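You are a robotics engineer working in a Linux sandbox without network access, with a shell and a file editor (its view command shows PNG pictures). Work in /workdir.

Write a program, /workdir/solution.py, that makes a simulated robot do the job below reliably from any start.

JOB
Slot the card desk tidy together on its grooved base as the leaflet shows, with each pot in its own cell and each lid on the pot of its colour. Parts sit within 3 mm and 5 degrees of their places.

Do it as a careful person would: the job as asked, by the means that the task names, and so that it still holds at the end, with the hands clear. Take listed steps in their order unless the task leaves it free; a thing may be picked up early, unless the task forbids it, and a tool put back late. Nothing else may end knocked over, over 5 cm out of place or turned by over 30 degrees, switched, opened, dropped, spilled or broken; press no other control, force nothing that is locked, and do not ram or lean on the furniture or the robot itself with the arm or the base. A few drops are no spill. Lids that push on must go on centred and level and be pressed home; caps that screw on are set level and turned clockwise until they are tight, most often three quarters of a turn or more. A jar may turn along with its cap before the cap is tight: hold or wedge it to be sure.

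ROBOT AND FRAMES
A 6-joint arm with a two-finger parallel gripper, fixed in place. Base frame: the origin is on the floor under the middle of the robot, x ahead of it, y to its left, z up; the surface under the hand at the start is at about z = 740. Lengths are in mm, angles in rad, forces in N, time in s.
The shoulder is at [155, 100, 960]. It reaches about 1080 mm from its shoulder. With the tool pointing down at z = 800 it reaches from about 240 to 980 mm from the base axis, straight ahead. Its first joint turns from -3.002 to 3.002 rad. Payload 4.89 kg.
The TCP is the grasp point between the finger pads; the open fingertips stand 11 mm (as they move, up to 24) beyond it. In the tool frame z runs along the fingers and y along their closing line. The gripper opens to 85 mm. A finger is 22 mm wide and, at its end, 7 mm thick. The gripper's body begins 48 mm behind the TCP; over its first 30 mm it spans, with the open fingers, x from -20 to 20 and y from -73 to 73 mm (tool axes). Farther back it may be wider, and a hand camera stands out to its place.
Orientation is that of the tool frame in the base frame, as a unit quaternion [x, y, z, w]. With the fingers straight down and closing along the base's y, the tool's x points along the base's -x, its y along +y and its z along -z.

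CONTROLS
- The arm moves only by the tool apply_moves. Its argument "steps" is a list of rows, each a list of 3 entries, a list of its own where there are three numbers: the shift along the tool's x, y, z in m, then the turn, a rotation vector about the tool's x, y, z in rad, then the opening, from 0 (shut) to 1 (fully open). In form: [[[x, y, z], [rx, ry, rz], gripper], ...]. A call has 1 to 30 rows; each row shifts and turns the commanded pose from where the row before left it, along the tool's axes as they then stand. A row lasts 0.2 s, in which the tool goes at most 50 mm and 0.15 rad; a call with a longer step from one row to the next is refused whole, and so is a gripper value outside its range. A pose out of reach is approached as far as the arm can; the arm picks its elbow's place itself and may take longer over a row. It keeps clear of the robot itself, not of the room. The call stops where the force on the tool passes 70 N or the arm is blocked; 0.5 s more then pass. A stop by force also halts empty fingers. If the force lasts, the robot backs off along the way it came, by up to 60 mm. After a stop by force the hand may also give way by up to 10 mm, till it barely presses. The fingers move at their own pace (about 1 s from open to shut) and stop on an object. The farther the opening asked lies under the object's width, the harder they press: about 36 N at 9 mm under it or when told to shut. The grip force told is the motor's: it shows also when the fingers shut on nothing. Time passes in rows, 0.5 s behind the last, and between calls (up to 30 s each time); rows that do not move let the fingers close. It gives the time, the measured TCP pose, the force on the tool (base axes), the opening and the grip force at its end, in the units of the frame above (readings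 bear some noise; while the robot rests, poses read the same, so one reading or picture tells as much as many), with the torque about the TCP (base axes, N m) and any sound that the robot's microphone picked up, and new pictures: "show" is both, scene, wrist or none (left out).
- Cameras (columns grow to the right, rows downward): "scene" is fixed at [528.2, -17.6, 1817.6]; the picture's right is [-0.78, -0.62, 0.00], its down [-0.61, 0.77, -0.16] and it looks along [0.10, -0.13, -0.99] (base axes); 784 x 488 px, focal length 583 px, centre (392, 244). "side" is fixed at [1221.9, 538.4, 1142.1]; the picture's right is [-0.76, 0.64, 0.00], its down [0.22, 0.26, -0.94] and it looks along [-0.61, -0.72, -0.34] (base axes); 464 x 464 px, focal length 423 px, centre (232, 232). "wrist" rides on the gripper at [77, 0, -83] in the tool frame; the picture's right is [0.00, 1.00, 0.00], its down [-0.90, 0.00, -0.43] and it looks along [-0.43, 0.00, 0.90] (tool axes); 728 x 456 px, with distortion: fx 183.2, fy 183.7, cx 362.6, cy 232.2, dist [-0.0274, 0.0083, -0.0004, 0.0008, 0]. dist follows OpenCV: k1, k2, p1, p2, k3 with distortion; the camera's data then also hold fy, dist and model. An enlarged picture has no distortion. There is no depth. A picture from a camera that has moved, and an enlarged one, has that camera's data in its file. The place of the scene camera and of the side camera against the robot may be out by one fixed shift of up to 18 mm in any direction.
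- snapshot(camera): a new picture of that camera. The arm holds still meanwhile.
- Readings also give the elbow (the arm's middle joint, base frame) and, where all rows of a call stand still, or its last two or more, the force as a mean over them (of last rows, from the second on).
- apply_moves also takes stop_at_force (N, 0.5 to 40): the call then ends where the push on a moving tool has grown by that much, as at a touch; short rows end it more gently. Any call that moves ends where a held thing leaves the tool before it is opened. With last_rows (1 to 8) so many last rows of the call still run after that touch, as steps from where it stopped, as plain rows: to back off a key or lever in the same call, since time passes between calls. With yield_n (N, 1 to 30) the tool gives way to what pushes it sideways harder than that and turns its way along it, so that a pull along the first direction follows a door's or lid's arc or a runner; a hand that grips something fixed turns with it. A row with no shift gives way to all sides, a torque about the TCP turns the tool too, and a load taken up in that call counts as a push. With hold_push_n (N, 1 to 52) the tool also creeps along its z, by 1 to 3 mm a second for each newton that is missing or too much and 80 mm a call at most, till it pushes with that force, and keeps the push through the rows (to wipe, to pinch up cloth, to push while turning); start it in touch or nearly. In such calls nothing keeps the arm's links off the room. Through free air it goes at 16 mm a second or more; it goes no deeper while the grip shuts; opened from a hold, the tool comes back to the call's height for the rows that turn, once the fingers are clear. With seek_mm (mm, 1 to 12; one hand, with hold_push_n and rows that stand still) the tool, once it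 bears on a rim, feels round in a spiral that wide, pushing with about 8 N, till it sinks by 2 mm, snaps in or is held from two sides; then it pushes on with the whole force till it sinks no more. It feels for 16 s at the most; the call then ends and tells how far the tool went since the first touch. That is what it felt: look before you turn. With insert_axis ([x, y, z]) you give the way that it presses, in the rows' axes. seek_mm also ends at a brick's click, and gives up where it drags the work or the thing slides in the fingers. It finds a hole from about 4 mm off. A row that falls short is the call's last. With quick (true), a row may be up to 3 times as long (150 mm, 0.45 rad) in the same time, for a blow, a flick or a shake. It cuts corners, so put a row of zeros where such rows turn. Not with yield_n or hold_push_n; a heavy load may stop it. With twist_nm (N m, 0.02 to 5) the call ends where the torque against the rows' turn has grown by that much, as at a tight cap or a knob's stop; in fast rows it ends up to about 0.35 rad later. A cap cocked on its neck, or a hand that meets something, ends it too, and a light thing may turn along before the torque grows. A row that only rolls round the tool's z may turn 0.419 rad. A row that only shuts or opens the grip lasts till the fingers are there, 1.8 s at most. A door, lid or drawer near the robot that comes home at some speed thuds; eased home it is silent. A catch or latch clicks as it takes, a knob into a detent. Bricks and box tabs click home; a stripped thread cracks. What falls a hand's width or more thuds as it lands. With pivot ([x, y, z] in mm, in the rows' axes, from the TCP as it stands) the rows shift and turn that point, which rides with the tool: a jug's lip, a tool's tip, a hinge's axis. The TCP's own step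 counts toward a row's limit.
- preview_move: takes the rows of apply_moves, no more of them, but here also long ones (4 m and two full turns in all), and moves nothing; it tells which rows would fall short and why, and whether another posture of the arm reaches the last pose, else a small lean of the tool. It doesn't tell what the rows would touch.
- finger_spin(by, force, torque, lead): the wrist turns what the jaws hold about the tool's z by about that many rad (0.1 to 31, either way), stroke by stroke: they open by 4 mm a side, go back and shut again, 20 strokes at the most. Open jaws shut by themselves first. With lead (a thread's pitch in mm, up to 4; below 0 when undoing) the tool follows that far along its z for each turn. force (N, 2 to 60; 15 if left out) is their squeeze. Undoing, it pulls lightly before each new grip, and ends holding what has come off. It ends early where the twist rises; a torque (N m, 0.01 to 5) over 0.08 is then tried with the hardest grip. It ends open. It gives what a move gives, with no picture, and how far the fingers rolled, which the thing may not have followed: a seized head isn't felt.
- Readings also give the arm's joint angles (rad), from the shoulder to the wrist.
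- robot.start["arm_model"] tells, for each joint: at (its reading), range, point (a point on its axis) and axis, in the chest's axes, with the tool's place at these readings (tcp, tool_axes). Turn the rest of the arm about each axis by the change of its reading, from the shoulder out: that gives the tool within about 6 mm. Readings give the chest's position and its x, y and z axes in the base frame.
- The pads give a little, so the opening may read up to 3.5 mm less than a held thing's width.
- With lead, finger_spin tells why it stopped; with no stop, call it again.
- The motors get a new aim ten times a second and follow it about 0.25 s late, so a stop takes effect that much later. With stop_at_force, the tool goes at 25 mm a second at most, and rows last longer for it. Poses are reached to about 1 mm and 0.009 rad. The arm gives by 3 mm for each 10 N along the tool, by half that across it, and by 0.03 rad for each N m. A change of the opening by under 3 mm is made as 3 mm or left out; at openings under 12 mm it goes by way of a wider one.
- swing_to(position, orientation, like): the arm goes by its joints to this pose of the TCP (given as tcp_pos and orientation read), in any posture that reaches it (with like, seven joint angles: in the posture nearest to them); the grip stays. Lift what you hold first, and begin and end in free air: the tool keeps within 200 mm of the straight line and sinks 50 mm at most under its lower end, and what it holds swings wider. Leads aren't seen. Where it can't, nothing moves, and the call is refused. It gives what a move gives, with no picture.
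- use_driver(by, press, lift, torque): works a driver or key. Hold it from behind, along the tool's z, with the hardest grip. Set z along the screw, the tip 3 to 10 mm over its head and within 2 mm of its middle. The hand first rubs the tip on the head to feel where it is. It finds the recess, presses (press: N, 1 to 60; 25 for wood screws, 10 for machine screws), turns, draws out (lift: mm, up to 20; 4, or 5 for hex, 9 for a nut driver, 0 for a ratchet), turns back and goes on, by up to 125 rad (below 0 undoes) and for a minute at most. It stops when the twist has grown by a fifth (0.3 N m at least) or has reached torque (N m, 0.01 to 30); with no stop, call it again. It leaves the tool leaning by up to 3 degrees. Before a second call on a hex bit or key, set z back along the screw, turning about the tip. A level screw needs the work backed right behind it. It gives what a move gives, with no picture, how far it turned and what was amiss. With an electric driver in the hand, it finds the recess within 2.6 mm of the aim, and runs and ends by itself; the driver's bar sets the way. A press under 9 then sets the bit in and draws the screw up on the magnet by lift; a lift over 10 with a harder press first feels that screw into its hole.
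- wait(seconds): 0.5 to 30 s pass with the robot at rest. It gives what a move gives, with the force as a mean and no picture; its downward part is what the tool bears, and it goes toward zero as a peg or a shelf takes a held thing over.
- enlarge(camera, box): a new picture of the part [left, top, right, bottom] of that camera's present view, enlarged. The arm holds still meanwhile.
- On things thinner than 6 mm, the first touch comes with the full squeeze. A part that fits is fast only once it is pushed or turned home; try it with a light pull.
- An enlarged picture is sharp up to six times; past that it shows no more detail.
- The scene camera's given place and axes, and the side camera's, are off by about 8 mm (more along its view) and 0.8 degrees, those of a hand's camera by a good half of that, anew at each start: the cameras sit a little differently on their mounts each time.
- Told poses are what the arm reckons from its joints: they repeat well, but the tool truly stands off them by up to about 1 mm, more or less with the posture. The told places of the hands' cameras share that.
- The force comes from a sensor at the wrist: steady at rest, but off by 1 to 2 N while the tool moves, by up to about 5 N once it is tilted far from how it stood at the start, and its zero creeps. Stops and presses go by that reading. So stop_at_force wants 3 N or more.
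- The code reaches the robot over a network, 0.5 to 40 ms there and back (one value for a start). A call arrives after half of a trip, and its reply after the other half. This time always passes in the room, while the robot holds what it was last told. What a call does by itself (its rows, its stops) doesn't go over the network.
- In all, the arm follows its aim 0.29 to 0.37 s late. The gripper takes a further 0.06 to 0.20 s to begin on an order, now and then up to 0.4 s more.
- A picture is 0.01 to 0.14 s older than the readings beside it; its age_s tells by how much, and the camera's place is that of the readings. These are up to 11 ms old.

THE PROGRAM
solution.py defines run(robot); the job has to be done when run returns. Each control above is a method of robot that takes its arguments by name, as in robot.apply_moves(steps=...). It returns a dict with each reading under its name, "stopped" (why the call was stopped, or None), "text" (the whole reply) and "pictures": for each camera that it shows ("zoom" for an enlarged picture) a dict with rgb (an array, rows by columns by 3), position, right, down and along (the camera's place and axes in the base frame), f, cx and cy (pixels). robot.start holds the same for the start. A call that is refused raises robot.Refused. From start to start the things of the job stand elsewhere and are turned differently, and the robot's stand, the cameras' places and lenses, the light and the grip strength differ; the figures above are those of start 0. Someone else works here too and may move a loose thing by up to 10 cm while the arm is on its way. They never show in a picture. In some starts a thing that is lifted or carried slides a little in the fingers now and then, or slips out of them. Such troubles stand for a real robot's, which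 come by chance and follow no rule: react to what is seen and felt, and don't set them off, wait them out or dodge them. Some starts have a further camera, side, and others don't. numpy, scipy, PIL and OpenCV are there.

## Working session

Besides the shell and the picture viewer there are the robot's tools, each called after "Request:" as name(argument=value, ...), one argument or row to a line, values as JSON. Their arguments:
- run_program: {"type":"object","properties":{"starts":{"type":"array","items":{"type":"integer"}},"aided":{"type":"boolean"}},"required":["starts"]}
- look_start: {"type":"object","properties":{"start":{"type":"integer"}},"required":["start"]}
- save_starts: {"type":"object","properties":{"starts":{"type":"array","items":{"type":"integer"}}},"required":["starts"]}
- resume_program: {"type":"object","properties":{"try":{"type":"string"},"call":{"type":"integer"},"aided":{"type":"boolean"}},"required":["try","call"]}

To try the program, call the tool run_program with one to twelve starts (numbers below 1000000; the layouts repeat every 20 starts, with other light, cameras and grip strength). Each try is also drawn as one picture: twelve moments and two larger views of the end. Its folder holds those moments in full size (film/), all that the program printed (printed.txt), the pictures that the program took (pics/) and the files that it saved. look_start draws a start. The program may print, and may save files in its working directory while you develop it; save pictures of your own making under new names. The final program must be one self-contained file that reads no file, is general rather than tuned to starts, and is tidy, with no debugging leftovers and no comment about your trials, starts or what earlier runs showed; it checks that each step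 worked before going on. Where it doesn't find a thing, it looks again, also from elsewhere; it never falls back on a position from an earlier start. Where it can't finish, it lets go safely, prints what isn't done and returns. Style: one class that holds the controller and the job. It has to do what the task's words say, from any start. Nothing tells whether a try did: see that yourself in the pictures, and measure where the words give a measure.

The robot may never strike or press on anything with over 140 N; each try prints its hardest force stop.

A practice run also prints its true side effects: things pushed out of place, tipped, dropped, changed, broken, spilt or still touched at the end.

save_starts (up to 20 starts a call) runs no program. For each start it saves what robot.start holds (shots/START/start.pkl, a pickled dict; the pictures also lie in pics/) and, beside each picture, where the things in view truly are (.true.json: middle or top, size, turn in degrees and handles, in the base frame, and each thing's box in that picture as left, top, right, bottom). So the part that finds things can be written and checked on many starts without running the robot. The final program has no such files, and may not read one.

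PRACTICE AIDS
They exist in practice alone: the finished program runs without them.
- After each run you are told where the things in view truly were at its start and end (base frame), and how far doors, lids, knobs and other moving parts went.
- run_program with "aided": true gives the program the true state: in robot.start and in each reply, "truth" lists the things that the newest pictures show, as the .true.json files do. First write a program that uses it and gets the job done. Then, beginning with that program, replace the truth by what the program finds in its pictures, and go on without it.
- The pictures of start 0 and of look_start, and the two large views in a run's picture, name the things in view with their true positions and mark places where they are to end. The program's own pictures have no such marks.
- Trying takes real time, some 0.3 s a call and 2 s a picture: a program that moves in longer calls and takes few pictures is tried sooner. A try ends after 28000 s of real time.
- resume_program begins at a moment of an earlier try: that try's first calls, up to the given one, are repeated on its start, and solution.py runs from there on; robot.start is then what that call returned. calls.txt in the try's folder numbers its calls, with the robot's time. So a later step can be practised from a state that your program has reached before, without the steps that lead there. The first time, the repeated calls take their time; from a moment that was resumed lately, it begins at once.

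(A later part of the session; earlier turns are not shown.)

```bash
cd /workdir; cat solution.py | tail -260; wc -l solution.py dev/probe.py; cat dev/util.py; cat dev/mont.py
```

```text
def pot_model(height):
    """An open square pot: origin in the middle of its underside."""
    outer, inner = POT / 2, POT / 2 - CARD
    edges = ring((-outer, outer), (-outer, outer), height, UP)
    edges += ring((-inner, inner), (-inner, inner), height, UP, lit=-1)
    edges += ring((-outer, outer), (-outer, outer), 0, -UP)
    boxes = [box((-outer, outer), (-outer, outer), (0, CARD))]
    for side in (-1, 1):
        boxes += [box((side * inner, side * outer), (-outer, outer), (0, height)),
                  box((-outer, outer), (side * inner, side * outer), (0, height))]
        for other in (-1, 1):
            edges.append(((side * outer, other * outer, 0), (side * outer, other * outer, height),
                          (side, 0, 0), (0, other, 0), 0 * UP))
    return edge_model(edges, boxes, 2.5)


# ---------------------------------------------------------------- pictures

def project(view, points):
    local = apply(inverse(view.pose), points)
    return view.f * local[..., :2] / np.maximum(local[..., 2:], 1.0) + view.centre


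def inside(view, pixels, margin=3):
    size = np.array(view.image.shape[1::-1])
    return ((pixels > margin) & (pixels < size - 1 - margin)).all(-1)


def sample(image, pixels):
    grid = pixels.reshape(len(pixels), -1, 2).astype(np.float32)
    values = cv2.remap(image, grid, None, cv2.INTER_LINEAR, borderMode=cv2.BORDER_REPLICATE)
    return values.reshape(pixels.shape[:-1] + image.shape[2:])


def make_view(picture, mount=np.eye(4), hand=()):
    """A picture without distortion, with its camera's pose corrected by mount."""
    axes = np.column_stack([picture["right"], picture["down"], picture["along"]])
    told = pose(picture["position"], Rotation.from_matrix(axes).as_matrix())
    image = cv2.GaussianBlur(picture["rgb"].astype(np.float32), (0, 0), 0.8)
    centre = np.array([picture["cx"], picture["cy"]]) - 0.5
    return Record(image=image, told=told, pose=told @ mount, f=picture["f"], centre=centre, hand=list(hand))


def visible_edges(view, model, T, others=()):
    """Indices of the model's edge points that the view shows."""
    eye = view.pose[:3, 3]
    sight = unit(apply(inverse(T), eye) - model.points)
    facing = np.maximum((sight * model.first).sum(1), (sight * model.second).sum(1)) > 0.01
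    crosswise = np.abs((sight * model.along).sum(1)) < 0.97
    points = apply(T, model.points)
    chosen = np.flatnonzero(facing & crosswise & inside(view, project(view, points)))
    return chosen[~hidden(eye, points[chosen], placed(T, model.boxes) + view.hand + list(others))]


def edge_frames(view, model, T, chosen):
    """Pixels of edge points, the edges' normals there, and the bright side (or 0)."""
    points = model.points[chosen]
    pixels = project(view, apply(T, points))
    along = unit(project(view, apply(T, points + model.along[chosen])) - pixels)
    normal = along[:, ::-1] * (1, -1)
    bright = project(view, apply(T, points + model.bright[chosen])) - pixels
    return pixels, normal, np.sign((bright * normal).sum(1).round(6))


def edge_strength(profile, bright):
    """How sharply colour profiles change, relative to their brightness."""
    change = (profile[..., 2:, :] - profile[..., :-2, :]) / 2
    strength = np.linalg.norm(change, axis=-1) / np.sqrt(profile[..., 1:-1, :].mean(-1) + 25)
    return strength * (change.sum(-1) * bright[..., None] >= 0)


def match_edges(view, model, T, chosen, reach):
    """For each edge point the best edge in the picture within reach pixels."""
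    pixels, normal, bright = edge_frames(view, model, T, chosen)
    steps = np.arange(-int(reach) - 3, int(reach) + 4)
    along = normal[:, ::-1] * (1, -1)
    grid = (pixels[:, None, None] + steps[:, None, None] * normal[:, None, None]
            + np.array([-2, 0, 2])[:, None] * along[:, None, None])
    strength = edge_strength(sample(view.image, grid).mean(2), bright)
    before, here, after = strength[:, :-2], strength[:, 1:-1], strength[:, 2:]
    steps = steps[2:-2]
    merit = np.sqrt(np.minimum(here, 2.0)) * np.exp(-(steps / reach) ** 2)
    merit *= (here >= before) & (here > after) & (here > 0.22)
    rows, best = np.arange(len(pixels)), merit.argmax(1)
    before, here, after = before[rows, best], here[rows, best], after[rows, best]
    offset = steps[best] + 0.5 * (after - before) / np.maximum(2 * here - before - after, 1e-6)
    found = merit[rows, best] > 0
    return Record(view=view, points=model.points[chosen][found], normal=normal[found],
                  pixels=(pixels + offset[:, None] * normal)[found], asked=len(chosen))


def misses(match, T):
    """Distances in pixels between a match's edges and the model's at pose T."""
    return ((project(match.view, apply(T, match.points)) - match.pixels) * match.normal).sum(1)


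def solve(residuals, sigma, scales=(20, 8, 3, 1, 1, 1)):
    """Robust least squares for parameters that are expected to be zero within sigma."""
    sigma = np.asarray(sigma, float)
    x = np.zeros(len(sigma))
    for scale in scales:
        r = residuals(x * sigma)
        J = np.column_stack([(residuals((x + 1e-3 * e) * sigma) - r) / 1e-3 for e in np.eye(len(x))])
        weight = 1 / (1 + (r / scale) ** 2) ** 2 / 2
        x -= np.linalg.solve(J.T @ (J * weight[:, None]) + np.eye(len(x)), J.T @ (r * weight) + x)
    return x * sigma


def fit(views, model, guess, sigma, others=(), reaches=(8, 4, 3, 2), start=None):
    """The pose, within about sigma of guess, at which the model's edges lie on the pictures'."""
    T = guess if start is None else start
    matches = []
    for reach in reaches:
        shown = [(view, visible_edges(view, model, T, others)) for view in views]
        matches = [match_edges(view, model, T, chosen, reach) for view, chosen in shown if len(chosen)]
        if sum(len(m.points) for m in matches) < 8:
            return Record(pose=T, support=0.0, count=0, matches=[])
        now = twist(inverse(guess) @ T)
        r = np.concatenate([misses(m, T) for m in matches])
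        J = np.column_stack([(np.concatenate([misses(m, nudged(guess, now + step)) for m in matches]) - r) / 1e-4
                             for step in 1e-4 * np.eye(6)])
        change = np.zeros(6)
        for scale in (reach, reach / 2, reach / 3, reach / 3):
            weight = 1 / (1 + ((r + J @ change) / scale) ** 2) ** 2 / 2
            prior = np.diag(1 / np.asarray(sigma, float) ** 2)
            change = -np.linalg.solve(J.T @ (J * weight[:, None]) + prior, J.T @ (r * weight) + prior @ now)
        T = nudged(guess, now + change)
    count = int(sum((np.abs(misses(m, T)) < 1.2).sum() for m in matches))
    return Record(pose=T, support=count / sum(m.asked for m in matches), count=count, matches=matches)

import pickle
np.set_printoptions(precision=2,suppress=True,linewidth=160)
CAM=pose((77,0,-83),np.array([[0,1,0],[-.9023,0,-.431],[-.431,0,.9023]]).T)
def downp(p,yaw,pitch=0.0):
    c,s=np.cos(yaw),np.sin(yaw)
    return pose(p,np.array([[c,s,0],[s,-c,0],[0,0,-1.0]]))@pose(turn=(0,pitch,0))
def D(x): return x*[1,1,1,57.3,57.3,57.3]
class A:
    def __init__(s,robot):
        s.robot=robot; s.g=robot.start['finger_gap']/85; s.g=min(s.g,1); s.take(robot.start); s.aim=s.T.copy(); s.mount=pose((-1.6,-2.05,-11.3),np.radians([.15,.05,-.22]))
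    def take(s,r):
        s.r=r; s.T=pose(r['tcp_pos'],Rotation.from_quat(r['orientation']).as_matrix()); return r
    def go(s,T,step=45,g=None,tag='',still=0,**k):
        if g is not None: s.g=g
        s.aim=s.T.copy();R=s.aim[:3,:3];rv=Rotation.from_matrix(R.T@T[:3,:3]).as_rotvec(); d=T[:3,3]-s.aim[:3,3]
        n=max(1,int(np.ceil(max(np.linalg.norm(d)/step,np.linalg.norm(rv)/.14))))
        rows=[]
        for i in range(n):
            rows.append([(R.T@d/n/1000).tolist(),(rv/n).tolist(),s.g]); R=R@Rotation.from_rotvec(rv/n).as_matrix()
        rows+=[[[0,0,0],[0,0,0],s.g]]*still
        for i in range(0,len(rows),30):
            r=s.take(s.robot.apply_moves(steps=rows[i:i+30],**k))
            if r['stopped']:break
        s.aim=s.T.copy()
        print(tag,'at',s.T[:3,3],'err',s.T[:3,3]-T[:3,3],np.degrees(Rotation.from_matrix(s.T[:3,:3]@T[:3,:3].T).as_rotvec()),(r['stopped'] or '')[:30],'F',r['force'],r['ft_torque'],'gap',r['finger_gap'],r['grip_force'],'t',r['clock'])
        return r
    def grip(s,g): return s.go(s.aim,g=g,tag='grip')
    def zoom(s,X,half):
        q=apply(inverse(s.T@CAM@s.mount),X); u=362.6+183.2*q[0]/q[2]; v=232.2+183.2*q[1]/q[2]
        h=max(half*183/q[2],61)
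        r=s.robot.enlarge(camera='wrist',box=[int(max(0,u-h)),int(max(0,v-h*.626)),int(min(728,u+h)),int(min(456,v+h*.626))])
        return make_view(r['pictures']['zoom'],s.mount)
    def ext(s,X,half,cam='side'):
        p=s.robot.start['pictures'][cam];q=np.array(X)-p['position'];z=q@p['along'];u=p['cx']+p['f']*(q@p['right'])/z;w=p['cy']+p['f']*(q@p['down'])/z;k=half*p['f']/z
        H,W=p['rgb'].shape[:2]
        s.robot.enlarge(camera=cam,box=np.clip([u-k,w-k*H/W,u+k,w+k*H/W],0,[W,H,W,H]).astype(int).tolist())
    def settle(s,want,local,axis,tol=0.2):
        # bring tool-fixed point `local` to `want` across `axis`
        for i in range(8):
            e=(want-apply(s.T,local))@axis
            if abs(e)<tol: break
            s.go(shifted(s.aim,axis*e),tag=f' settle {e:.2f}',still=1)
def run(robot):
    a=A(robot);pi=np.pi
    B=flat(482.4,-495.45,757.7,np.radians(176-.24))
    L=wall_model(176,52,(-75,-25,25,75),True);BM=base_model();S=wall_model(126,42,(-50,0,50),False)
    def rel(goal,H): print('   in goal',D(twist(inverse(goal)@a.T@H)))
    for k in range(3):
        W=flat(722.2,-527.4-34*k,749,0)
        G=downp(apply(W,(-50,0,52+5)),pi)
        a.go(shifted(G,(0,0,130)),g=.25);a.go(shifted(G,(0,0,30)));a.go(G,step=10);a.go(G)
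        a.grip(0)
        H=inverse(a.T)@W
        H=pose((0,-H[1,3],0))@H
        a.go(shifted(a.T,(0,0,20)),step=10,tag='lift');a.go(shifted(G,(0,0,120)))
        goal=B@pose((0,50-50*k,0),(0,0,pi))
        tilt=np.radians(3)
        def at(x,z,t): return goal@pose((x,0,z))@pose(turn=(0,-t,0))@pose((88,0,0))@inverse(H)
        G=at(-86.5,4,tilt)
        a.go(shifted(G,(0,0,100)));a.go(G,step=25,still=2);a.go(G,still=1)
        v=a.zoom(apply(goal,(-60,0,10)),90)
        r=fit([v],BM,B,[2,2,.3,.002,.002,.01],placed(a.T@H,L.boxes));print('base',r.support,r.count,D(twist(inverse(B)@r.pose)))
        goal=r.pose@pose((0,50-50*k,0),(0,0,pi))
        r=fit([v],L,a.T@H,[1,.5,.2,.002,.002,.002]);print('inhand',r.support,r.count,D(twist(inverse(a.T@H)@r.pose)));H=inverse(a.T)@r.pose
        a.settle(apply(goal,(-88,0,0)),apply(H,(-88,0,0)),goal[:3,1]);rel(goal,H)
        r=a.go(shifted(a.aim,(0,0,-9)),step=2,stop_at_force=4,tag='down');rel(goal,H)
        a.go(shifted(a.aim,goal[:3,0]*-4),step=1,stop_at_force=3,tag='butt');rel(goal,H)
        c=(inverse(goal)@a.T@H@[-88,0,0,1])
        a.go(a.T@H@pose((-88,0,0))@pose(turn=(0,tilt,0))@pose((88,0,0))@inverse(H),tag='level',still=1);rel(goal,H)
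        r=a.go(shifted(a.aim,(0,0,-9)),step=2,stop_at_force=5,tag='home');rel(goal,H)
        a.grip(0.2);a.go(shifted(a.aim,(0,0,40)),step=10);a.go(shifted(a.aim,(0,0,80)))
    v=a.zoom(apply(B,(0,0,20)),130)
    for j in range(3):
        T=B@pose((0,50-50*j,-10));r=fit([v],L,T,[1.5,.5,1,.06,.01,.006],placed(B,BM.boxes));print('placed',j,round(r.support,2),D(twist(inverse(T)@r.pose)))
    for k in range(4):
        W=flat(722.2,-391.4-34*k,749,0)
        G=downp(apply(W,(-25,0,42+7)),pi)
        a.go(shifted(G,(0,0,130)),g=.25);a.go(shifted(G,(0,0,30)));a.go(G,step=10);a.go(G)
        a.grip(0)
        H=inverse(a.T)@W
        H=pose((0,-H[1,3],0))@H
        a.go(shifted(a.T,(0,0,20)),step=10,tag='lift');a.go(shifted(G,(0,0,140)))
        goal=B@pose((75-50*k,0,0),(0,0,pi/2))
        G=goal@pose((0,0,46))@inverse(H)
        a.go(shifted(G,(0,0,90)));a.go(G,step=25,still=2);a.go(G,still=1)
        if k in (0,2): v=a.zoom(apply(goal,(-30,0,40)),90)
        rel(goal,H)
        r=a.go(shifted(a.aim,(0,0,-50)),step=4,stop_at_force=6,tag='down');rel(goal,H)
        a.grip(0.2);a.go(shifted(a.aim,(0,0,40)),step=10);a.go(shifted(a.aim,(0,0,80)))
    a.zoom(apply(B,(0,0,40)),130)
    a.ext(apply(B,(0,0,20)),130)
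    # yellow pot, pinched by a wall
    P=flat(534,-354.3,740,np.radians(28+180));PM=pot_model(58)
    G=P@downp((0,-21,58+12),0)
    a.go(shifted(G,(0,0,130)),g=.25);a.go(shifted(G,(0,0,30)));a.go(G,step=10);a.go(G)
    a.grip(0);H=inverse(a.T)@P
    a.go(shifted(a.T,(0,0,20)),step=10,tag='lift');a.go(shifted(G,(0,0,150)))
    goal=B@pose((0,-25,0))
    G=goal@pose((0,0,46))@inverse(H)
    a.go(shifted(G,(0,0,90)));a.go(G,step=25,still=2);a.go(G,still=1)
    v=a.zoom(apply(goal,(0,0,60)),70)
    r=fit([v],PM,a.T@H,[2,1,2,.02,.05,.02]);print('inhand',r.support,r.count,D(twist(inverse(a.T@H)@r.pose)));H=inverse(a.T)@r.pose
    a.go(goal@pose((0,0,46))@inverse(H),still=1);rel(goal,H)
    r=a.go(shifted(a.aim,(0,0,-50)),step=4,stop_at_force=5,tag='down');rel(goal,H)
    a.grip(0.15);a.go(shifted(a.aim,(0,0,40)),step=10);a.go(shifted(a.aim,(0,0,100)))
    a.zoom(apply(goal,(0,0,50)),90)
    # yellow lid
    P=flat(202,-300,740,np.radians(122))
    G=P@downp((0,0,26+10),0)
    a.go(shifted(G,(0,0,170)),g=.4);a.go(shifted(G,(0,0,40)));a.zoom(apply(P,(0,0,12)),40);a.go(G,step=10);a.go(G)
    a.grip(0);H=inverse(a.T)@P
    a.go(shifted(a.T,(0,0,20)),step=10,tag='lift');a.go(shifted(G,(0,0,200)))
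    a.zoom(apply(a.T@H,(0,0,12)),40)
    s=robot.start['pictures']['side'];X=np.array([800,-200,1130.])
    a.go(downp(X,pi*1.15));a.ext(a.T[:3,3]-[0,0,25],45)
    a.go(downp(X,pi*1.15,0.9));a.ext(apply(a.T,(0,0,25)),45)
    a.go(downp(X,pi*1.15,-0.9));a.ext(apply(a.T,(0,0,25)),45)
    goal=B@pose((0,-25,58),(0,0,-pi/2))
    G=goal@pose((0,0,3))@inverse(H)
    a.go(shifted(G,(0,0,100)));a.go(G,step=25,still=2);a.go(G,still=1)
    v=a.zoom(apply(goal,(0,0,0)),50)
    r=a.go(shifted(a.aim,(0,0,-14)),step=2,stop_at_force=6,tag='down');rel(goal,H)
    a.grip(0.3);a.go(shifted(a.aim,(0,0,40)),step=10);a.go(shifted(a.aim,(0,0,60)))
    a.zoom(apply(goal,(0,0,0)),50)
    # is the base loose?
    G=B@downp((-120,0,12),pi/2)
    a.go(shifted(G,(0,0,160)),g=0.1);a.go(G,step=25)
    a.go(shifted(a.T,B[:3,0]*20),step=2,stop_at_force=8,tag='push')
    a.go(shifted(a.T,B[:3,0]*-6));a.go(shifted(a.T,(0,0,150)))
  410 solution.py
   43 dev/probe.py
  453 total
import numpy as np, cv2, json
from scipy.spatial.transform import Rotation as Rot
np.set_printoptions(precision=2,suppress=True,linewidth=170)
def load(path):
    d=json.load(open(path[:-4]+'.json')); d={k:(np.array(v) if isinstance(v,list) else v) for k,v in d.items()}
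    d['rgb']=cv2.imread(path)[:,:,::-1].copy(); return d
def ray(p,u,v):
    return p['right']*(u-p['cx'])/p['f']+p['down']*(v-p['cy'])/p['f']+p['along']
def hit(p,u,v,o,n):
    r=ray(p,u,v); return p['position']+r*((np.array(o)-p['position'])@n)/(r@n)
def rect(p,o,ex,ey,w,h,s):
    xs=np.arange(-w,w,1/s);ys=np.arange(-h,h,1/s);X,Y=np.meshgrid(xs,ys)
    P=np.array(o)+X[...,None]*np.array(ex)+Y[...,None]*np.array(ey)-p['position']
    z=P@p['along'];u=p['cx']+p['f']*(P@p['right'])/z;v=p['cy']+p['f']*(P@p['down'])/z
    return cv2.remap(p['rgb'],u.astype('f4'),v.astype('f4'),cv2.INTER_CUBIC)
import cv2,numpy as np,sys,glob
# mont.py out cols scale files...
out,cols,sc=sys.argv[1],int(sys.argv[2]),float(sys.argv[3])
fs=sys.argv[4:]
ims=[cv2.imread(f) for f in fs]
H=max(i.shape[0] for i in ims);W=max(i.shape[1] for i in ims)
def pad(i,f):
    o=np.zeros((H,W,3),np.uint8);o[:i.shape[0],:i.shape[1]]=i
    o=cv2.resize(o,None,fx=sc,fy=sc,interpolation=cv2.INTER_AREA if sc<1 else cv2.INTER_CUBIC)
    cv2.putText(o,f.split('/')[-1][:-4],(3,12),0,0.4,(0,255,255),1);return o
ims=[pad(i,f) for i,f in zip(ims,fs)]
while len(ims)%cols: ims.append(ims[0]*0)
cv2.imwrite(out,np.vstack([np.hstack(ims[k:k+cols]) for k in range(0,len(ims),cols)]))
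```

View /workdir/start0/pics/000_scene.png

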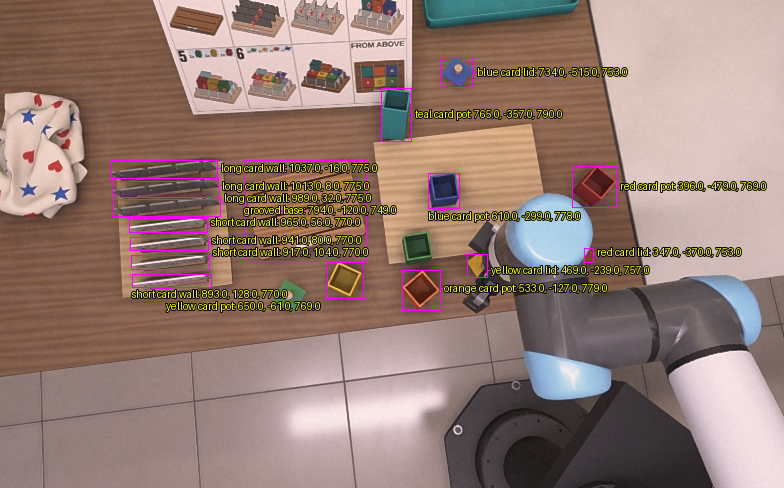

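```bash
cd /workdir; cat runs/008_start1/printed.txt | cut -c1-220 | head -150; cat dev/t_cal.py
```

```text
 at [ 672.3 -527.1  936.5] err [0.1 0.3 0.5] [0.23 0.11 0.  ]  F [0.1, 0.0, -0.1] [0.02, 0.02, -0.01] gap 21.1 0.1 t 2.3
 at [ 671.9 -527.8  835.7] err [-0.3 -0.4 -0.3] [-0.46 -0.11  0.  ]  F [0.2, 0.3, 0.2] [-0.05, 0.04, 0.01] gap 21.1 0.1 t 3.5
 at [ 672.6 -526.9  805.8] err [ 0.4  0.5 -0.2] [0.11 0.23 0.  ]  F [-0.3, 0.0, 0.0] [0.01, -0.03, 0.02] gap 21.1 0.2 t 4.7
 at [ 672.  -527.8  805.9] err [-0.2 -0.4 -0.1] [-0.   -0.34  0.11]  F [-0.4, 0.1, -0.1] [-0.01, -0.03, -0.01] gap 21.1 0.1 t 5.6
grip at [ 672.  -527.8  805.9] err [0. 0. 0.] [ 0.   -0.   -0.11]  F [-0.4, 0.2, 0.1] [-0.02, -0.03, -0.02] gap 2.8 27.3 t 7.0
lift at [ 672.3 -527.7  826.5] err [0.3 0.1 0.6] [-0.    0.    0.11]  F [-0.2, 0.0, -0.4] [0.01, -0.02, -0.01] gap 2.8 27.7 t 8.0
 at [ 672.1 -527.4  925.6] err [-0.1  0.  -0.4] [0.11 0.11 0.11]  F [-0.3, 0.2, -0.4] [-0.03, -0.03, -0.01] gap 2.8 28.0 t 9.2
 at [ 427.  -540.   920.6] err [-0.12  1.49  0.1 ] [ 0.13 -0.1  -0.23]  F [0.0, -0.1, -0.4] [0.04, 0.01, 0.0] gap 2.8 28.0 t 11.2
 at [ 427.6 -541.7  820.4] err [ 0.48 -0.21 -0.1 ] [-0.21  0.14 -0.12]  F [-0.3, 0.1, -0.1] [0.0, -0.01, 0.01] gap 2.8 28.2 t 13.3
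 at [ 427.6 -541.6  820.5] err [ 0.48 -0.11 -0.  ] [-0.21  0.14 -0.12]  F [-0.4, 0.3, 0.0] [-0.04, -0.02, 0.01] gap 2.8 27.8 t 14.3
base 0.7679558011049724 139 [-0.02  0.17 -0.11  0.02  0.01  0.05]
inhand 0.6886792452830188 73 [-0.36 -0.35 -0.03  0.05 -0.02  0.01]
 settle 0.35 at [ 427.6 -541.7  820.5] err [-0.03 -0.45  0.  ] [0. 0. 0.]  F [-0.3, 0.1, 0.1] [-0.01, -0.01, 0.0] gap 2.8 27.8 t 15.4
 settle 0.45 at [ 426.6 -541.4  820.6] err [-1.03 -0.15  0.1 ] [0. 0. 0.]  F [-0.5, 0.0, -0.1] [0.0, -0.05, 0.0] gap 2.8 28.2 t 16.4
 settle 0.22 at [ 426.7 -541.4  820.5] err [ 0.08 -0.22 -0.1 ] [0. 0. 0.]  F [-0.3, 0.0, 0.1] [0.01, -0.02, 0.0] gap 2.8 27.8 t 17.4
 settle 0.22 at [ 426.7 -541.4  820.5] err [-0.02 -0.22  0.  ] [0. 0. 0.]  F [-0.2, 0.0, 0.2] [0.0, 0.0, 0.0] gap 2.8 27.7 t 18.5
 settle 0.22 at [ 427.1 -540.4  820.2] err [ 0.38  0.78 -0.3 ] [0. 0. 0.]  F [-0.3, 0.2, 0.1] [-0.01, -0.02, 0.0] gap 2.8 28.0 t 19.5
 settle -0.81 at [ 426.6 -541.5  820.3] err [-0.44 -0.29  0.1 ] [0. 0. 0.]  F [-0.3, 0.0, -0.6] [0.0, -0.02, 0.0] gap 2.8 27.8 t 20.5
 settle 0.32 at [ 426.7 -541.5  820.4] err [ 0.08 -0.32  0.1 ] [0. 0. 0.]  F [-0.2, 0.1, -0.6] [-0.01, -0.02, -0.01] gap 2.8 27.6 t 21.6
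 settle 0.32 at [ 427.1 -540.5  820.3] err [ 0.38  0.69 -0.1 ] [0. 0. 0.]  F [-0.5, 0.1, -0.3] [-0.01, -0.06, 0.0] gap 2.8 28.1 t 22.6
   in goal [ 0.76  0.48  8.33 -0.15 -2.89 -0.16]
down at [ 427.  -541.   815.6] err [-0.1 -0.5  4.3] [0. 0. 0.] stopped in row 5: the force on F [-0.4, 0.0, -0.2] [-0.01, -0.04, -0.01] gap 2.8 27.7 t 24.3
   in goal [ 0.69 -0.03  3.63 -0.15 -2.89 -0.16]
butt at [ 424.5 -540.7  815.4] err [ 1.49  0.01 -0.2 ] [ 0.11 -0.23 -0.11] stopped in row 4: the force on F [-0.3, 0.3, -0.6] [0.02, 0.0, -0.01] gap 2.8 27.9 t 25.9
   in goal [-1.61  0.11  3.64 -0.02 -3.11 -0.27]
level at [ 427.7 -540.5  814.7] err [0.17 0.44 1.21] [-0.11  0.1   0.46]  F [-0.1, 0.0, 0.7] [0.01, -0.07, 0.01] gap 2.8 27.9 t 26.9
   in goal [-1.43  0.83  0.17 -0.14 -0.02  0.19]
home at [ 427.5 -540.7  813.8] err [-0.2 -0.2  8.1] [ 0.    0.11 -0.11] stopped in row 3: the force on F [0.0, -0.6, -0.1] [-0.02, -0.04, -0.09] gap 3.1 28.3 t 28.0
   in goal [-1.73  0.51 -0.83 -0.14  0.09  0.07]
grip at [ 427.5 -540.8  813.9] err [ 0.  -0.1  0.1] [ 0.45 -0.13  0.  ]  F [-0.5, 0.2, -0.3] [-0.02, -0.06, -0.01] gap 16.7 0.1 t 29.3
 at [ 427.9 -541.   854.7] err [ 0.4 -0.2  0.8] [0. 0. 0.]  F [0.1, -0.1, -0.5] [0.02, 0.04, -0.01] gap 16.7 0.0 t 30.7
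 at [ 427.1 -540.3  934.1] err [-0.8  0.7 -0.6] [0. 0. 0.]  F [-0.2, 0.3, -0.3] [-0.03, -0.04, -0.01] gap 16.7 0.1 t 31.7
 at [ 672.6 -562.4  936.4] err [ 0.4 -1.   0.4] [-0.23 -0.11  0.11]  F [0.2, -0.2, -0.1] [0.02, 0.04, 0.0] gap 20.8 0.0 t 34.4
 at [ 671.8 -561.5  836.5] err [-0.4 -0.1  0.5] [-0.11  0.    0.11]  F [-0.5, 0.6, 0.4] [-0.06, -0.06, 0.01] gap 20.8 0.1 t 36.5
 at [ 672.6 -560.4  805.4] err [ 0.4  1.  -0.6] [ 0.    0.11 -0.34]  F [-0.2, -0.1, -0.1] [0.03, -0.01, 0.01] gap 20.8 0.0 t 37.9
 at [ 671.9 -561.3  806.4] err [-0.3  0.1  0.4] [0.   0.11 0.11]  F [-0.1, 0.3, -0.1] [-0.02, -0.02, 0.0] gap 20.8 0.1 t 38.8
grip at [ 671.9 -561.3  806.4] err [0. 0. 0.] [0. 0. 0.]  F [0.0, 0.2, 0.3] [-0.02, 0.01, -0.01] gap 2.8 27.9 t 40.0
lift at [ 672.2 -561.3  825.8] err [ 0.3  0.  -0.6] [0. 0. 0.]  F [-0.1, 0.4, -0.6] [-0.05, 0.0, -0.03] gap 2.8 27.4 t 41.0
 at [ 671.7 -562.3  926.4] err [-0.5 -0.9  0.4] [ 0.34 -0.34  0.11]  F [-0.2, 0.2, -0.5] [-0.03, -0.01, 0.0] gap 0.0 14.5 t 42.3
 at [ 668.5 -560.7  925.7] err [237.82 -68.98   4.71] [0.44 2.64 4.25] stopped in row 1: the held thi F [0.2, -0.2, -0.3] [0.04, 0.04, 0.0] gap 0.0 26.5 t 42.9
 at [ 430.7 -491.9  821.1] err [ 0.02 -0.18  0.11] [ 0.    0.25 -0.  ]  F [0.1, 0.0, 0.2] [0.02, 0.03, 0.0] gap 0.0 26.5 t 46.2
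 at [ 430.6 -491.9  821.1] err [-0.08 -0.18  0.11] [-0.13 -0.21 -0.01]  F [0.2, 0.1, 0.1] [0.01, 0.03, 0.0] gap 0.0 26.4 t 47.2
base 0.65748031496063 167 [ 0.77 -0.12 -0.32 -0.02 -0.   -0.21]
inhand 0.42452830188679247 45 [-0.22 -0.25 -0.01  0.04 -0.   -0.  ]
 settle 0.97 at [ 430.9 -490.7  820.9] err [ 0.23  0.24 -0.2 ] [0. 0. 0.]  F [-0.1, 0.0, 0.1] [0.02, -0.01, 0.01] gap 0.0 26.5 t 48.3
 settle -0.25 at [ 430.9 -490.7  820.9] err [0.02 0.25 0.  ] [0. 0. 0.]  F [-0.3, 0.0, 0.0] [0.02, -0.03, 0.01] gap 0.0 26.7 t 49.3
 settle -0.25 at [ 430.9 -490.7  820.9] err [0.02 0.25 0.  ] [0. 0. 0.]  F [-0.1, 0.0, 0.0] [0.01, 0.0, 0.01] gap 0.0 27.0 t 50.3
 settle -0.25 at [ 430.5 -491.6  821. ] err [-0.38 -0.65  0.1 ] [0. 0. 0.]  F [-0.2, 0.0, -0.1] [0.01, -0.02, -0.01] gap 0.0 27.0 t 51.4
 settle 0.67 at [ 431.  -490.8  821. ] err [ 0.45  0.13 -0.  ] [0. 0. 0.]  F [-0.4, 0.1, 0.0] [0.0, -0.05, -0.01] gap 0.0 26.1 t 52.4
   in goal [ 2.38  0.47  9.11 -0.08 -3.23  0.2 ]
down at [ 431.1 -490.8  811.4] err [ 0.1  0.  -0.6] [0. 0. 0.]  F [-0.5, 0.1, 0.2] [-0.01, -0.06, 0.01] gap 0.0 26.7 t 54.0
   in goal [ 2.48  0.48 -0.49 -0.08 -3.23  0.2 ]
butt at [ 426.8 -490.2  811.5] err [-0.31  0.29  0.1 ] [0. 0. 0.]  F [0.0, -0.1, -0.1] [0.02, 0.0, 0.0] gap 0.0 26.6 t 55.7
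   in goal [-1.85  0.74 -0.39 -0.08 -3.23  0.2 ]
level at [ 430.  -490.4  809.7] err [0.14 0.03 0.09] [-0.12 -0.13  0.  ]  F [0.1, 0.1, 0.0] [-0.01, 0.03, 0.0] gap 0.0 26.9 t 56.7
   in goal [-1.43  0.67 -4.78 -0.19 -0.36  0.2 ]
home at [ 429.9 -490.5  801. ] err [-0.1 -0.1  0.3] [-0.12 -0.11  0.  ]  F [-0.5, 0.4, 0.0] [-0.06, -0.06, 0.02] gap 0.0 27.0 t 58.3
   in goal [ -1.41   0.45 -13.37  -0.3   -0.48   0.2 ]
grip at [ 430.  -490.6  801. ] err [ 0.1 -0.1  0. ] [ 0.25  0.56 -0.  ]  F [-0.2, -0.2, 0.0] [0.03, -0.02, 0.01] gap 16.7 0.0 t 59.6
 at [ 430.1 -490.3  840.6] err [ 0.1  0.3 -0.4] [0. 0. 0.]  F [0.0, 0.1, 0.0] [-0.01, 0.0, -0.02] gap 16.7 0.1 t 61.0
 at [ 429.5 -490.9  920.9] err [-0.6 -0.6  0.3] [ 0.22 -0.35 -0.  ]  F [-0.2, 0.3, -0.1] [-0.03, -0.02, -0.01] gap 16.7 0.1 t 62.0
 at [ 672.4 -594.5  935.2] err [ 0.2  0.9 -0.8] [-0.34  0.23  0.  ]  F [0.1, 0.0, -0.7] [-0.01, 0.03, -0.02] gap 20.8 0.1 t 63.9
 at [ 672.2 -595.3  836.5] err [0.  0.1 0.5] [ 0.23 -0.11 -0.11]  F [-0.2, 0.2, 0.1] [-0.03, -0.03, 0.02] gap 20.8 0.0 t 65.1
 at [ 672.2 -595.6  806.4] err [ 0.  -0.2  0.4] [ 0.23 -0.11 -0.11]  F [-0.3, -0.1, -0.1] [0.03, -0.03, 0.03] gap 20.8 0.0 t 66.5
 at [ 672.1 -595.6  806.5] err [-0.1 -0.2  0.5] [-0.34  0.11  0.34]  F [-0.1, -0.1, -0.2] [0.02, -0.01, 0.03] gap 20.8 0.1 t 67.4
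grip at [ 672.2 -595.2  805.5] err [ 0.1  0.4 -1. ] [0. 0. 0.]  F [-0.5, 0.0, 0.1] [0.03, -0.05, 0.02] gap 2.8 27.7 t 68.8
lift at [ 672.2 -595.5  825.3] err [ 0.  -0.3 -0.2] [0. 0. 0.]  F [-0.2, 0.2, -0.4] [-0.02, 0.0, -0.02] gap 2.8 27.3 t 69.8
 at [ 672.5 -595.5  926.3] err [ 0.3 -0.1  0.3] [-0.   -0.23 -0.11] stopped in row 3: the held thi F [0.3, 0.1, -0.6] [-0.03, 0.05, 0.01] gap 0.0 26.7 t 71.0
 at [ 434.2 -441.2  920.4] err [-0.53  0.54  0.29] [-0.24 -0.1   0.12]  F [-0.2, 0.1, -0.1] [-0.01, -0.02, -0.01] gap 0.0 26.1 t 73.1
 at [ 434.9 -441.9  819.7] err [ 0.17 -0.16 -0.41] [0.   0.23 0.23]  F [-0.6, -0.2, 0.3] [0.01, -0.07, 0.01] gap 0.0 26.7 t 75.1
 at [ 435.1 -441.8  820.8] err [ 0.37 -0.06  0.69] [ 0.13  0.23 -0.33]  F [-0.5, -0.1, -0.1] [0.01, -0.05, 0.01] gap 0.0 26.0 t 76.1
base 0.545045045045045 121 [ 0.72  0.04 -0.15 -0.03  0.01 -0.19]
inhand 0.4716981132075472 50 [-0.54 -0.46 -0.02 -0.   -0.01  0.04]
 settle 0.47 at [ 435.1 -441.8  820.8] err [-0.04 -0.47 -0.  ] [0. 0. 0.]  F [-0.4, 0.1, -0.2] [-0.02, -0.05, 0.0] gap 0.0 26.7 t 77.2
 settle 0.47 at [ 435.5 -441.   821. ] err [0.36 0.33 0.2 ] [0. 0. 0.]  F [-0.2, -0.1, -0.2] [0.0, -0.01, -0.01] gap 0.0 27.2 t 78.2
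 settle -0.36 at [ 435.5 -441.   821. ] err [0.03 0.36 0.  ] [0. 0. 0.]  F [0.0, 0.1, -0.1] [-0.01, 0.02, 0.0] gap 0.0 26.3 t 79.3
 settle -0.36 at [ 435.1 -442.1  821.1] err [-0.37 -0.74  0.1 ] [0. 0. 0.]  F [-0.5, 0.3, 0.1] [-0.04, -0.06, -0.01] gap 0.0 26.4 t 80.3
 settle 0.77 at [ 435.5 -441.1  821.2] err [0.34 0.23 0.1 ] [0. 0. 0.]  F [-0.2, 0.0, -0.4] [0.0, -0.03, -0.01] gap 0.0 26.4 t 81.3
 settle -0.26 at [ 435.5 -441.1  821.2] err [0.02 0.26 0.  ] [0. 0. 0.]  F [-0.3, 0.2, -0.3] [-0.04, -0.04, 0.0] gap 0.0 26.4 t 82.4
 settle -0.26 at [ 435.5 -441.2  821.2] err [0.02 0.16 0.  ] [0. 0. 0.]  F [-0.3, 0.5, -0.5] [-0.06, -0.05, 0.01] gap 0.0 26.6 t 83.4
   in goal [ 1.89 -0.01  9.56  0.08 -2.77 -0.11]
down at [ 435.1 -441.8  811.7] err [-0.4 -0.6 -0.5] [0. 0. 0.]  F [-0.6, 0.0, -0.1] [0.02, -0.08, 0.01] gap 0.0 26.2 t 85.0
   in goal [ 1.54 -0.64  0.06  0.08 -2.77 -0.11]
butt at [ 431.  -441.3  812. ] err [-0.11  0.19  0.3 ] [0. 0. 0.]  F [0.1, 0.2, 0.1] [-0.01, 0.02, -0.01] gap 0.0 26.3 t 86.5
   in goal [-2.59 -0.46  0.36  0.08 -2.77 -0.11]
level at [ 433.7 -441.2  809.8] err [-0.29  0.33 -0.25] [ 0.2  -0.37 -0.13]  F [-0.3, 0.1, -0.1] [-0.01, -0.04, 0.0] gap 0.0 26.1 t 87.5
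   in goal [-2.46 -0.03 -4.2   0.31 -0.12 -0.23]
home at [ 433.8 -441.5  800.9] err [ 0.1 -0.3  0.1] [-0.   -0.11 -0.  ]  F [-0.5, 0.1, 0.1] [0.0, -0.05, 0.01] gap 0.0 26.9 t 89.2
   in goal [ -2.22  -0.32 -13.     0.32  -0.24  -0.23]
grip at [ 433.8 -441.5  800.9] err [0. 0. 0.] [0. 0. 0.]  F [-0.6, 0.0, 0.1] [0.0, -0.08, 0.01] gap 16.7 0.1 t 90.4
 at [ 433.8 -441.6  840.6] err [ 0.  -0.1 -0.3] [0. 0. 0.]  F [-0.2, 0.2, -0.4] [-0.04, -0.03, -0.02] gap 16.7 0.1 t 91.8
 at [ 433.9 -440.9  920.8] err [0.1 0.7 0.2] [-0.11  0.   -0.  ]  F [-0.2, -0.1, -0.1] [0.02, -0.02, -0.02] gap 16.7 0.1 t 92.8
placed 0 0.88 [ 0.93  0.13 -0.19  0.31  0.12 -0.25]
placed 1 0.14 [ 0.22 -0.   -0.13  0.04 -0.14  0.13]
placed 2 0.69 [ 1.62  0.23 -0.55  0.25 -0.15 -0.26]
 at [ 697.6 -390.6  927.2] err [ 0.4  0.8 -0.8] [0.   0.   0.23]  F [-0.2, 0.2, -0.6] [-0.04, -0.01, -0.01] gap 20.8 0.1 t 94.9
 at [ 697.1 -392.   828.1] err [-0.1 -0.6  0.1] [ 0.23  0.34 -0.23]  F [0.0, 0.0, -0.1] [-0.01, 0.02, 0.01] gap 20.8 0.0 t 96.2
 at [ 696.5 -391.7  797.4] err [-0.7 -0.3 -0.6] [-0.   -0.23  0.34]  F [0.0, 0.2, 0.0] [-0.03, -0.01, 0.0] gap 20.8 0.1 t 97.6
 at [ 697.9 -391.1  798.5] err [0.7 0.3 0.5] [-0.   -0.23 -0.23]  F [-0.4, 0.1, 0.0] [-0.02, -0.04, 0.01] gap 20.8 0.0 t 98.4
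grip at [ 697.9 -391.   798.4] err [ 0.   0.1 -0.1] [-0.46  0.23 -0.  ]  F [-0.3, 0.0, 0.2] [-0.01, -0.03, 0.01] gap 2.8 27.0 t 99.9
lift at [ 697.8 -390.9  818.3] err [-0.1  0.1 -0.1] [0. 0. 0.]  F [-0.2, 0.0, -0.4] [0.01, 0.0, -0.02] gap 2.8 27.7 t 100.9
 at [ 696.8 -391.7  938.3] err [-0.4 -0.3  0.3] [-0.   -0.11 -0.23]  F [0.0, 0.0, -0.5] [0.0, 0.01, -0.02] gap 2.8 27.6 t 102.1
 at [ 409.6 -467.8  943.1] err [-0.29 -2.09  0.  ] [0.32 0.18 0.42]  F [0.1, -0.3, -0.2] [0.06, 0.05, 0.0] gap 2.8 28.0 t 105.2
 at [ 410.7 -466.   853.1] err [ 0.81 -0.29  0.  ] [ 0.06 -0.22  0.01]  F [-0.4, 0.2, 0.1] [-0.02, -0.05, 0.02] gap 2.8 28.2 t 107.0
 at [ 409.8 -465.7  853. ] err [-0.09  0.01 -0.1 ] [-0.42  0.13  0.01]  F [-0.3, 0.0, 0.0] [0.0, -0.04, 0.01] gap 2.8 27.9 t 108.0
   in goal [ 0.37 -0.17 46.08 -0.09 -0.43  0.01]
down at [ 409.4 -465.5  807.6] err [-0.4  0.2  4.6] [ 0.16 -0.17 -0.  ] stopped in row 13: the force o F [-0.3, 0.4, 0.8] [-0.01, -0.03, -0.02] gap 2.8 27.7 t 111.5
   in goal [ 0.05 -0.45  0.61  0.06 -0.26  0.01]
grip at [ 409.4 -465.4  807.6] err [0.  0.1 0. ] [0. 0. 0.]  F [0.1, 0.2, 0.5] [-0.03, 0.02, 0.0] gap 16.7 0.1 t 112.5
 at [ 409.3 -465.5  847.4] err [-0.1 -0.1 -0.2] [0. 0. 0.]  F [0.0, 0.0, -0.5] [0.0, 0.0, -0.02] gap 16.7 0.0 t 113.9
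 at [ 410.2 -465.7  927.8] err [ 0.9 -0.2  0.4] [-0.16  0.01  0.  ]  F [0.0, 0.2, -0.4] [-0.03, 0.02, -0.01] gap 16.7 0.0 t 115.0
 at [ 697.2 -425.8  926.4] err [ 0.  -0.4 -1.6] [0.23 0.23 0.11]  F [-0.4, 0.2, -0.4] [-0.03, -0.07, 0.0] gap 20.8 0.0 t 118.0
 at [ 697.3 -426.3  827.4] err [ 0.1 -0.9 -0.6] [ 0.23  0.11 -0.11]  F [-0.3, 0.2, -0.1] [-0.03, -0.02, 0.01] gap 20.8 0.1 t 119.2
 at [ 696.6 -425.1  798.7] err [-0.6  0.3  0.7] [-0.34 -0.11 -0.11]  F [0.1, 0.0, 0.2] [0.0, 0.03, 0.01] gap 20.8 0.0 t 120.5
 at [ 697.5 -425.9  797.9] err [ 0.3 -0.5 -0.1] [ 0.34  0.11 -0.11]  F [0.0, -0.1, -0.2] [0.01, 0.01, 0.01] gap 20.8 0.0 t 121.3
grip at [ 697.4 -425.9  798. ] err [-0.1  0.   0.1] [0. 0. 0.]  F [-0.1, 0.3, -0.2] [-0.03, -0.01, 0.0] gap 2.8 27.6 t 122.7
lift at [ 697.3 -425.8  818. ] err [-0.1  0.1  0. ] [0.   0.11 0.  ]  F [-0.2, 0.2, -0.3] [-0.02, -0.02, -0.01] gap 2.8 27.6 t 123.8
 at [ 697.  -424.6  938.6] err [-0.2  0.8  0.6] [-0.23 -0.11 -0.11]  F [-0.2, 0.3, -0.2] [-0.04, 0.01, -0.01] gap 2.8 27.6 t 125.2
 at [ 458.9 -469.6  942.1] err [-0.16 -0.75 -0.6 ] [-0.01  0.27  0.22]  F [-0.3, 0.2, -0.2] [-0.02, -0.02, 0.0] gap 2.8 27.6 t 128.2
 at [ 459.5 -468.5  852.8] err [0.44 0.35 0.1 ] [-0.19 -0.21  0.06]  F [-1.9, 0.2, 1.0] [-0.07, 0.06, -0.11] gap 3.1 27.8 t 130.1
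 at [ 459.4 -468.6  853. ] err [0.34 0.25 0.3 ] [ 0.13 -0.22 -0.1 ]  F [-1.0, -0.1, 0.2] [0.03, -0.03, -0.03] gap 2.8 27.8 t 131.1
   in goal [-0.4   0.46 46.24  0.21  0.15 -0.1 ]
down at [ 459.4 -469.5  839.6] err [ 0.  -0.9 36.6] [-0.33 -0.15 -0.33] stopped in row 6: the force on F [-1.2, 0.0, -0.2] [0.01, -0.07, -0.03] gap 2.8 28.0 t 132.8
   in goal [ 0.77  0.53 32.97  0.39 -0.17 -0.43]
grip at [ 459.4 -469.2  839.9] err [0.  0.3 0.3] [0. 0. 0.]  F [-0.2, -0.2, -0.1] [0.03, -0.01, 0.0] gap 16.7 0.2 t 133.9
 at [ 459.5 -469.1  879.7] err [ 0.1  0.1 -0.2] [0.66 0.3  0.57]  F [-0.3, 0.6, -0.3] [-0.08, -0.02, -0.01] gap 16.7 0.0 t 135.3
 at [ 459.4 -469.1  959.9] err [-0.1  0.   0.2] [-0.08 -0.08 -0.  ]  F [-0.3, 0.0, -0.3] [0.0, -0.04, -0.02] gap 16.7 0.0 t 136.3
 at [ 697.2 -459.1  928.3] err [0.  0.3 0.3] [-0.11 -0.11  0.  ]  F [-0.2, -0.1, -0.1] [0.0, -0.01, -0.01] gap 20.8 0.0 t 139.4
 at [ 697.3 -460.   827.9] err [ 0.1 -0.6 -0.1] [ 0.11 -0.11 -0.23]  F [0.0, -0.1, 0.0] [0.02, 0.01, 0.0] gap 20.8 0.1 t 140.6
 at [ 697.4 -459.4  797.2] err [ 0.2  0.  -0.8] [ 0.11 -0.11 -0.23]  F [-0.1, -0.1, 0.4] [0.02, 0.0, 0.01] gap 20.8 0.1 t 141.8
 at [ 697.3 -459.6  798.8] err [ 0.1 -0.2  0.8] [-0.46  0.11  0.34]  F [-0.5, -0.1, -0.1] [0.0, -0.05, 0.01] gap 20.8 0.1 t 142.7
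grip at [ 697.4 -459.7  799.1] err [ 0.1 -0.1  0.3] [ 0.23  0.34 -0.  ]  F [0.3, 0.2, 0.6] [-0.03, 0.01, 0.01] gap 2.8 27.9 t 143.9
lift at [ 697.1 -459.5  818.3] err [-0.3  0.2 -0.8] [-0.    0.11 -0.  ]  F [0.1, 0.4, -0.5] [-0.06, 0.02, -0.01] gap 2.8 27.6 t 144.9
 at [ 696.1 -459.3  938.8] err [-1.1  0.1  0.8] [-0.11 -0.23 -0.23]  F [-0.7, -0.1, -0.4] [0.01, -0.1, -0.01] gap 2.8 27.7 t 146.2
 at [ 509.5 -473.2  943.5] err [ 0.28 -0.63 -0.3 ] [0.27 0.18 0.01]  F [0.5, 0.2, 0.0] [-0.02, 0.08, 0.01] gap 2.8 27.2 t 149.3
 at [ 509.8 -472.8  854. ] err [ 0.58 -0.23  0.2 ] [-0.23 -0.12  0.01]  F [-0.5, 0.0, 0.2] [0.0, -0.05, 0.01] gap 2.8 27.9 t 151.1
 at [ 509.2 -472.5  853.6] err [-0.02  0.07 -0.2 ] [ 0.17 -0.22  0.01]  F [-0.2, 0.3, 0.3] [-0.02, -0.01, 0.02] gap 2.8 27.9 t 152.2
   in goal [-0.23  0.16 45.72  0.2   0.19  0.01]
down at [ 508.7 -471.7  812. ] err [-0.5  0.8  8.4] [-0.25 -0.23 -0.  ] stopped in row 13: the force o F [-0.1, -0.1, -0.3] [0.05, 0.05, -0.02] gap 2.8 27.6 t 155.5
   in goal [-0.79 -0.18  4.22  0.46 -0.04  0.01]
grip at [ 508.9 -472.   812.2] err [ 0.2 -0.3  0.2] [ 0.1   0.56 -0.08]  F [-0.2, -0.1, -0.4] [0.02, -0.02, 0.0] gap 16.7 0.0 t 156.5
 at [ 508.8 -471.7  852.2] err [-0.1  0.3  0. ] [0. 0. 0.]  F [-0.1, 0.3, -0.5] [-0.05, 0.0, -0.01] gap 16.7 0.0 t 157.9
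 at [ 508.4 -472.4  932.7] err [-0.4 -0.7  0.5] [0. 0. 0.]  F [-0.4, 0.3, -0.5] [-0.03, -0.06, -0.02] gap 16.7 0.0 t 159.0
 at [ 697.3 -491.9  927.9] err [ 0.1  1.5 -0.1] [ 0.11 -0.11  0.34]  F [-0.1, 0.3, 0.3] [-0.05, -0.01, -0.02] gap 20.8 0.1 t 162.0
 at [ 697.1 -494.4  827.7] err [-0.1 -1.  -0.3] [ 0.11 -0.11 -0.11]  F [-0.5, 0.0, 0.3] [0.0, -0.05, 0.01] gap 20.8 0.1 t 163.4
 at [ 697.4 -493.6  798.4] err [ 0.2 -0.2  0.4] [ 0.11 -0.11 -0.34]  F [0.1, 0.4, 0.0] [-0.07, 0.02, 0.01] gap 20.8 0.0 t 164.7
 at [ 697.4 -493.5  798.5] err [ 0.2 -0.1  0.5] [-0.34  0.11  0.23]  F [-0.1, 0.3, -0.1] [-0.04, 0.01, 0.0] gap 20.8 0.0 t 165.5
grip at [ 697.3 -493.7  797.7] err [-0.1 -0.2 -0.8] [0. 0. 0.]  F [-0.2, 0.0, 0.0] [-0.01, -0.02, 0.0] gap 2.8 28.1 t 166.9
lift at [ 697.4 -493.6  817.6] err [ 0.1  0.1 -0.1] [0. 0. 0.]  F [0.0, -0.2, -0.4] [0.03, 0.01, -0.01] gap 2.8 27.6 t 168.0
 at [ 697.2 -493.3  938.7] err [0.  0.1 0.7] [ 0.11 -0.11  0.23]  F [-0.1, -0.1, -0.6] [0.01, 0.0, -0.01] gap 2.8 27.5 t 169.2
import sys,glob;sys.path.insert(0,'dev')
from util import load
from vision import *
def draw(view,model,T,others=(),im=None,col=(0,255,0)):
    if im is None: im=np.clip(255*(view.image/255)**0.8,0,255).astype('u1').copy()
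    ch=visible_edges(view,model,T,others)
    for p in project(view,apply(T,model.points[ch])): cv2.circle(im,(int(p[0]*16),int(p[1]*16)),14,col,-1,cv2.LINE_AA,4)
    return im
if __name__=='__main__':
    fs=sorted(glob.glob('runs/006_start1/pics/*zoom.png'))[5:17]
    M=base_model();B=flat(482,-495,758,np.radians(176))
    mount=pose((0,0,-10))
    views=[make_view(load(f),mount) for f in fs]
    F=[]
    for v in views:
        r=fit([v],M,B,[8,8,8,.02,.02,.02],reaches=(30,20,12,8,4,3,2));F.append(r)
        print(round(r.support,2),r.count,twist(inverse(B)@r.pose)*[1,1,1,57.3,57.3,57.3],np.std(misses(r.matches[0],r.pose)),np.median(np.abs(misses(r.matches[0],r.pose))))
    f0=[v.f for v in views]
    for usef in (1e-6,0.05):
      for ns in (1e-3,0.5):
        def res(x):
            out=[]
            for k,r in enumerate(F):
                m=r.matches[0];m.view.pose=shifted(m.view.told@nudged(mount,x[:6]),x[13+3*k:16+3*k]);m.view.f=f0[k]*(1+x[12])
                out.append(misses(m,nudged(B,x[6:12])))
            return np.concatenate(out)
        sg=[10,10,10,.02,.02,.02,5,5,5,.01,.01,.03,usef]+[ns]*3*len(F)
        x=solve(res,sg)
        print('cam',twist(nudged(mount,x[:6]))*[1,1,1,57.3,57.3,57.3],'base',x[6:12]*[1,1,1,57.3,57.3,57.3],'f',x[12],'med',np.median(np.abs(res(x))))
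        if ns>.1: print(x[13:].reshape(-1,3).T)

    # residual per edge, in mm outward
    for k,r in enumerate(F):
        m=r.matches[0];m.view.pose=m.view.told@mount;m.view.f=f0[k];e=misses(m,r.pose)
        out=[]
        for name,sel,d in [(f'y{y}',np.abs(m.points[:,1]-y)<.01,(0,1,0)) for y in (-69,-61,-52,-48,-2,2,48,52)]+[(f'x{x}',np.abs(m.points[:,0]-x)<.01,(1,0,0)) for x in (-89,89,-30,30)]:
            g=misses(m,r.pose@pose(d))-e
            out.append(np.median(-(e/np.where(abs(g)<1e-6,1,g))[sel]) if sel.any() else np.nan)
        print(np.array(out), round(m.view.f))
    cv2.imwrite('pics/a.png',np.vstack([np.hstack([draw(views[k],M,F[k].pose)[:450] for k in kk]) for kk in ((0,6),(8,11))])[:,:,::-1])
```

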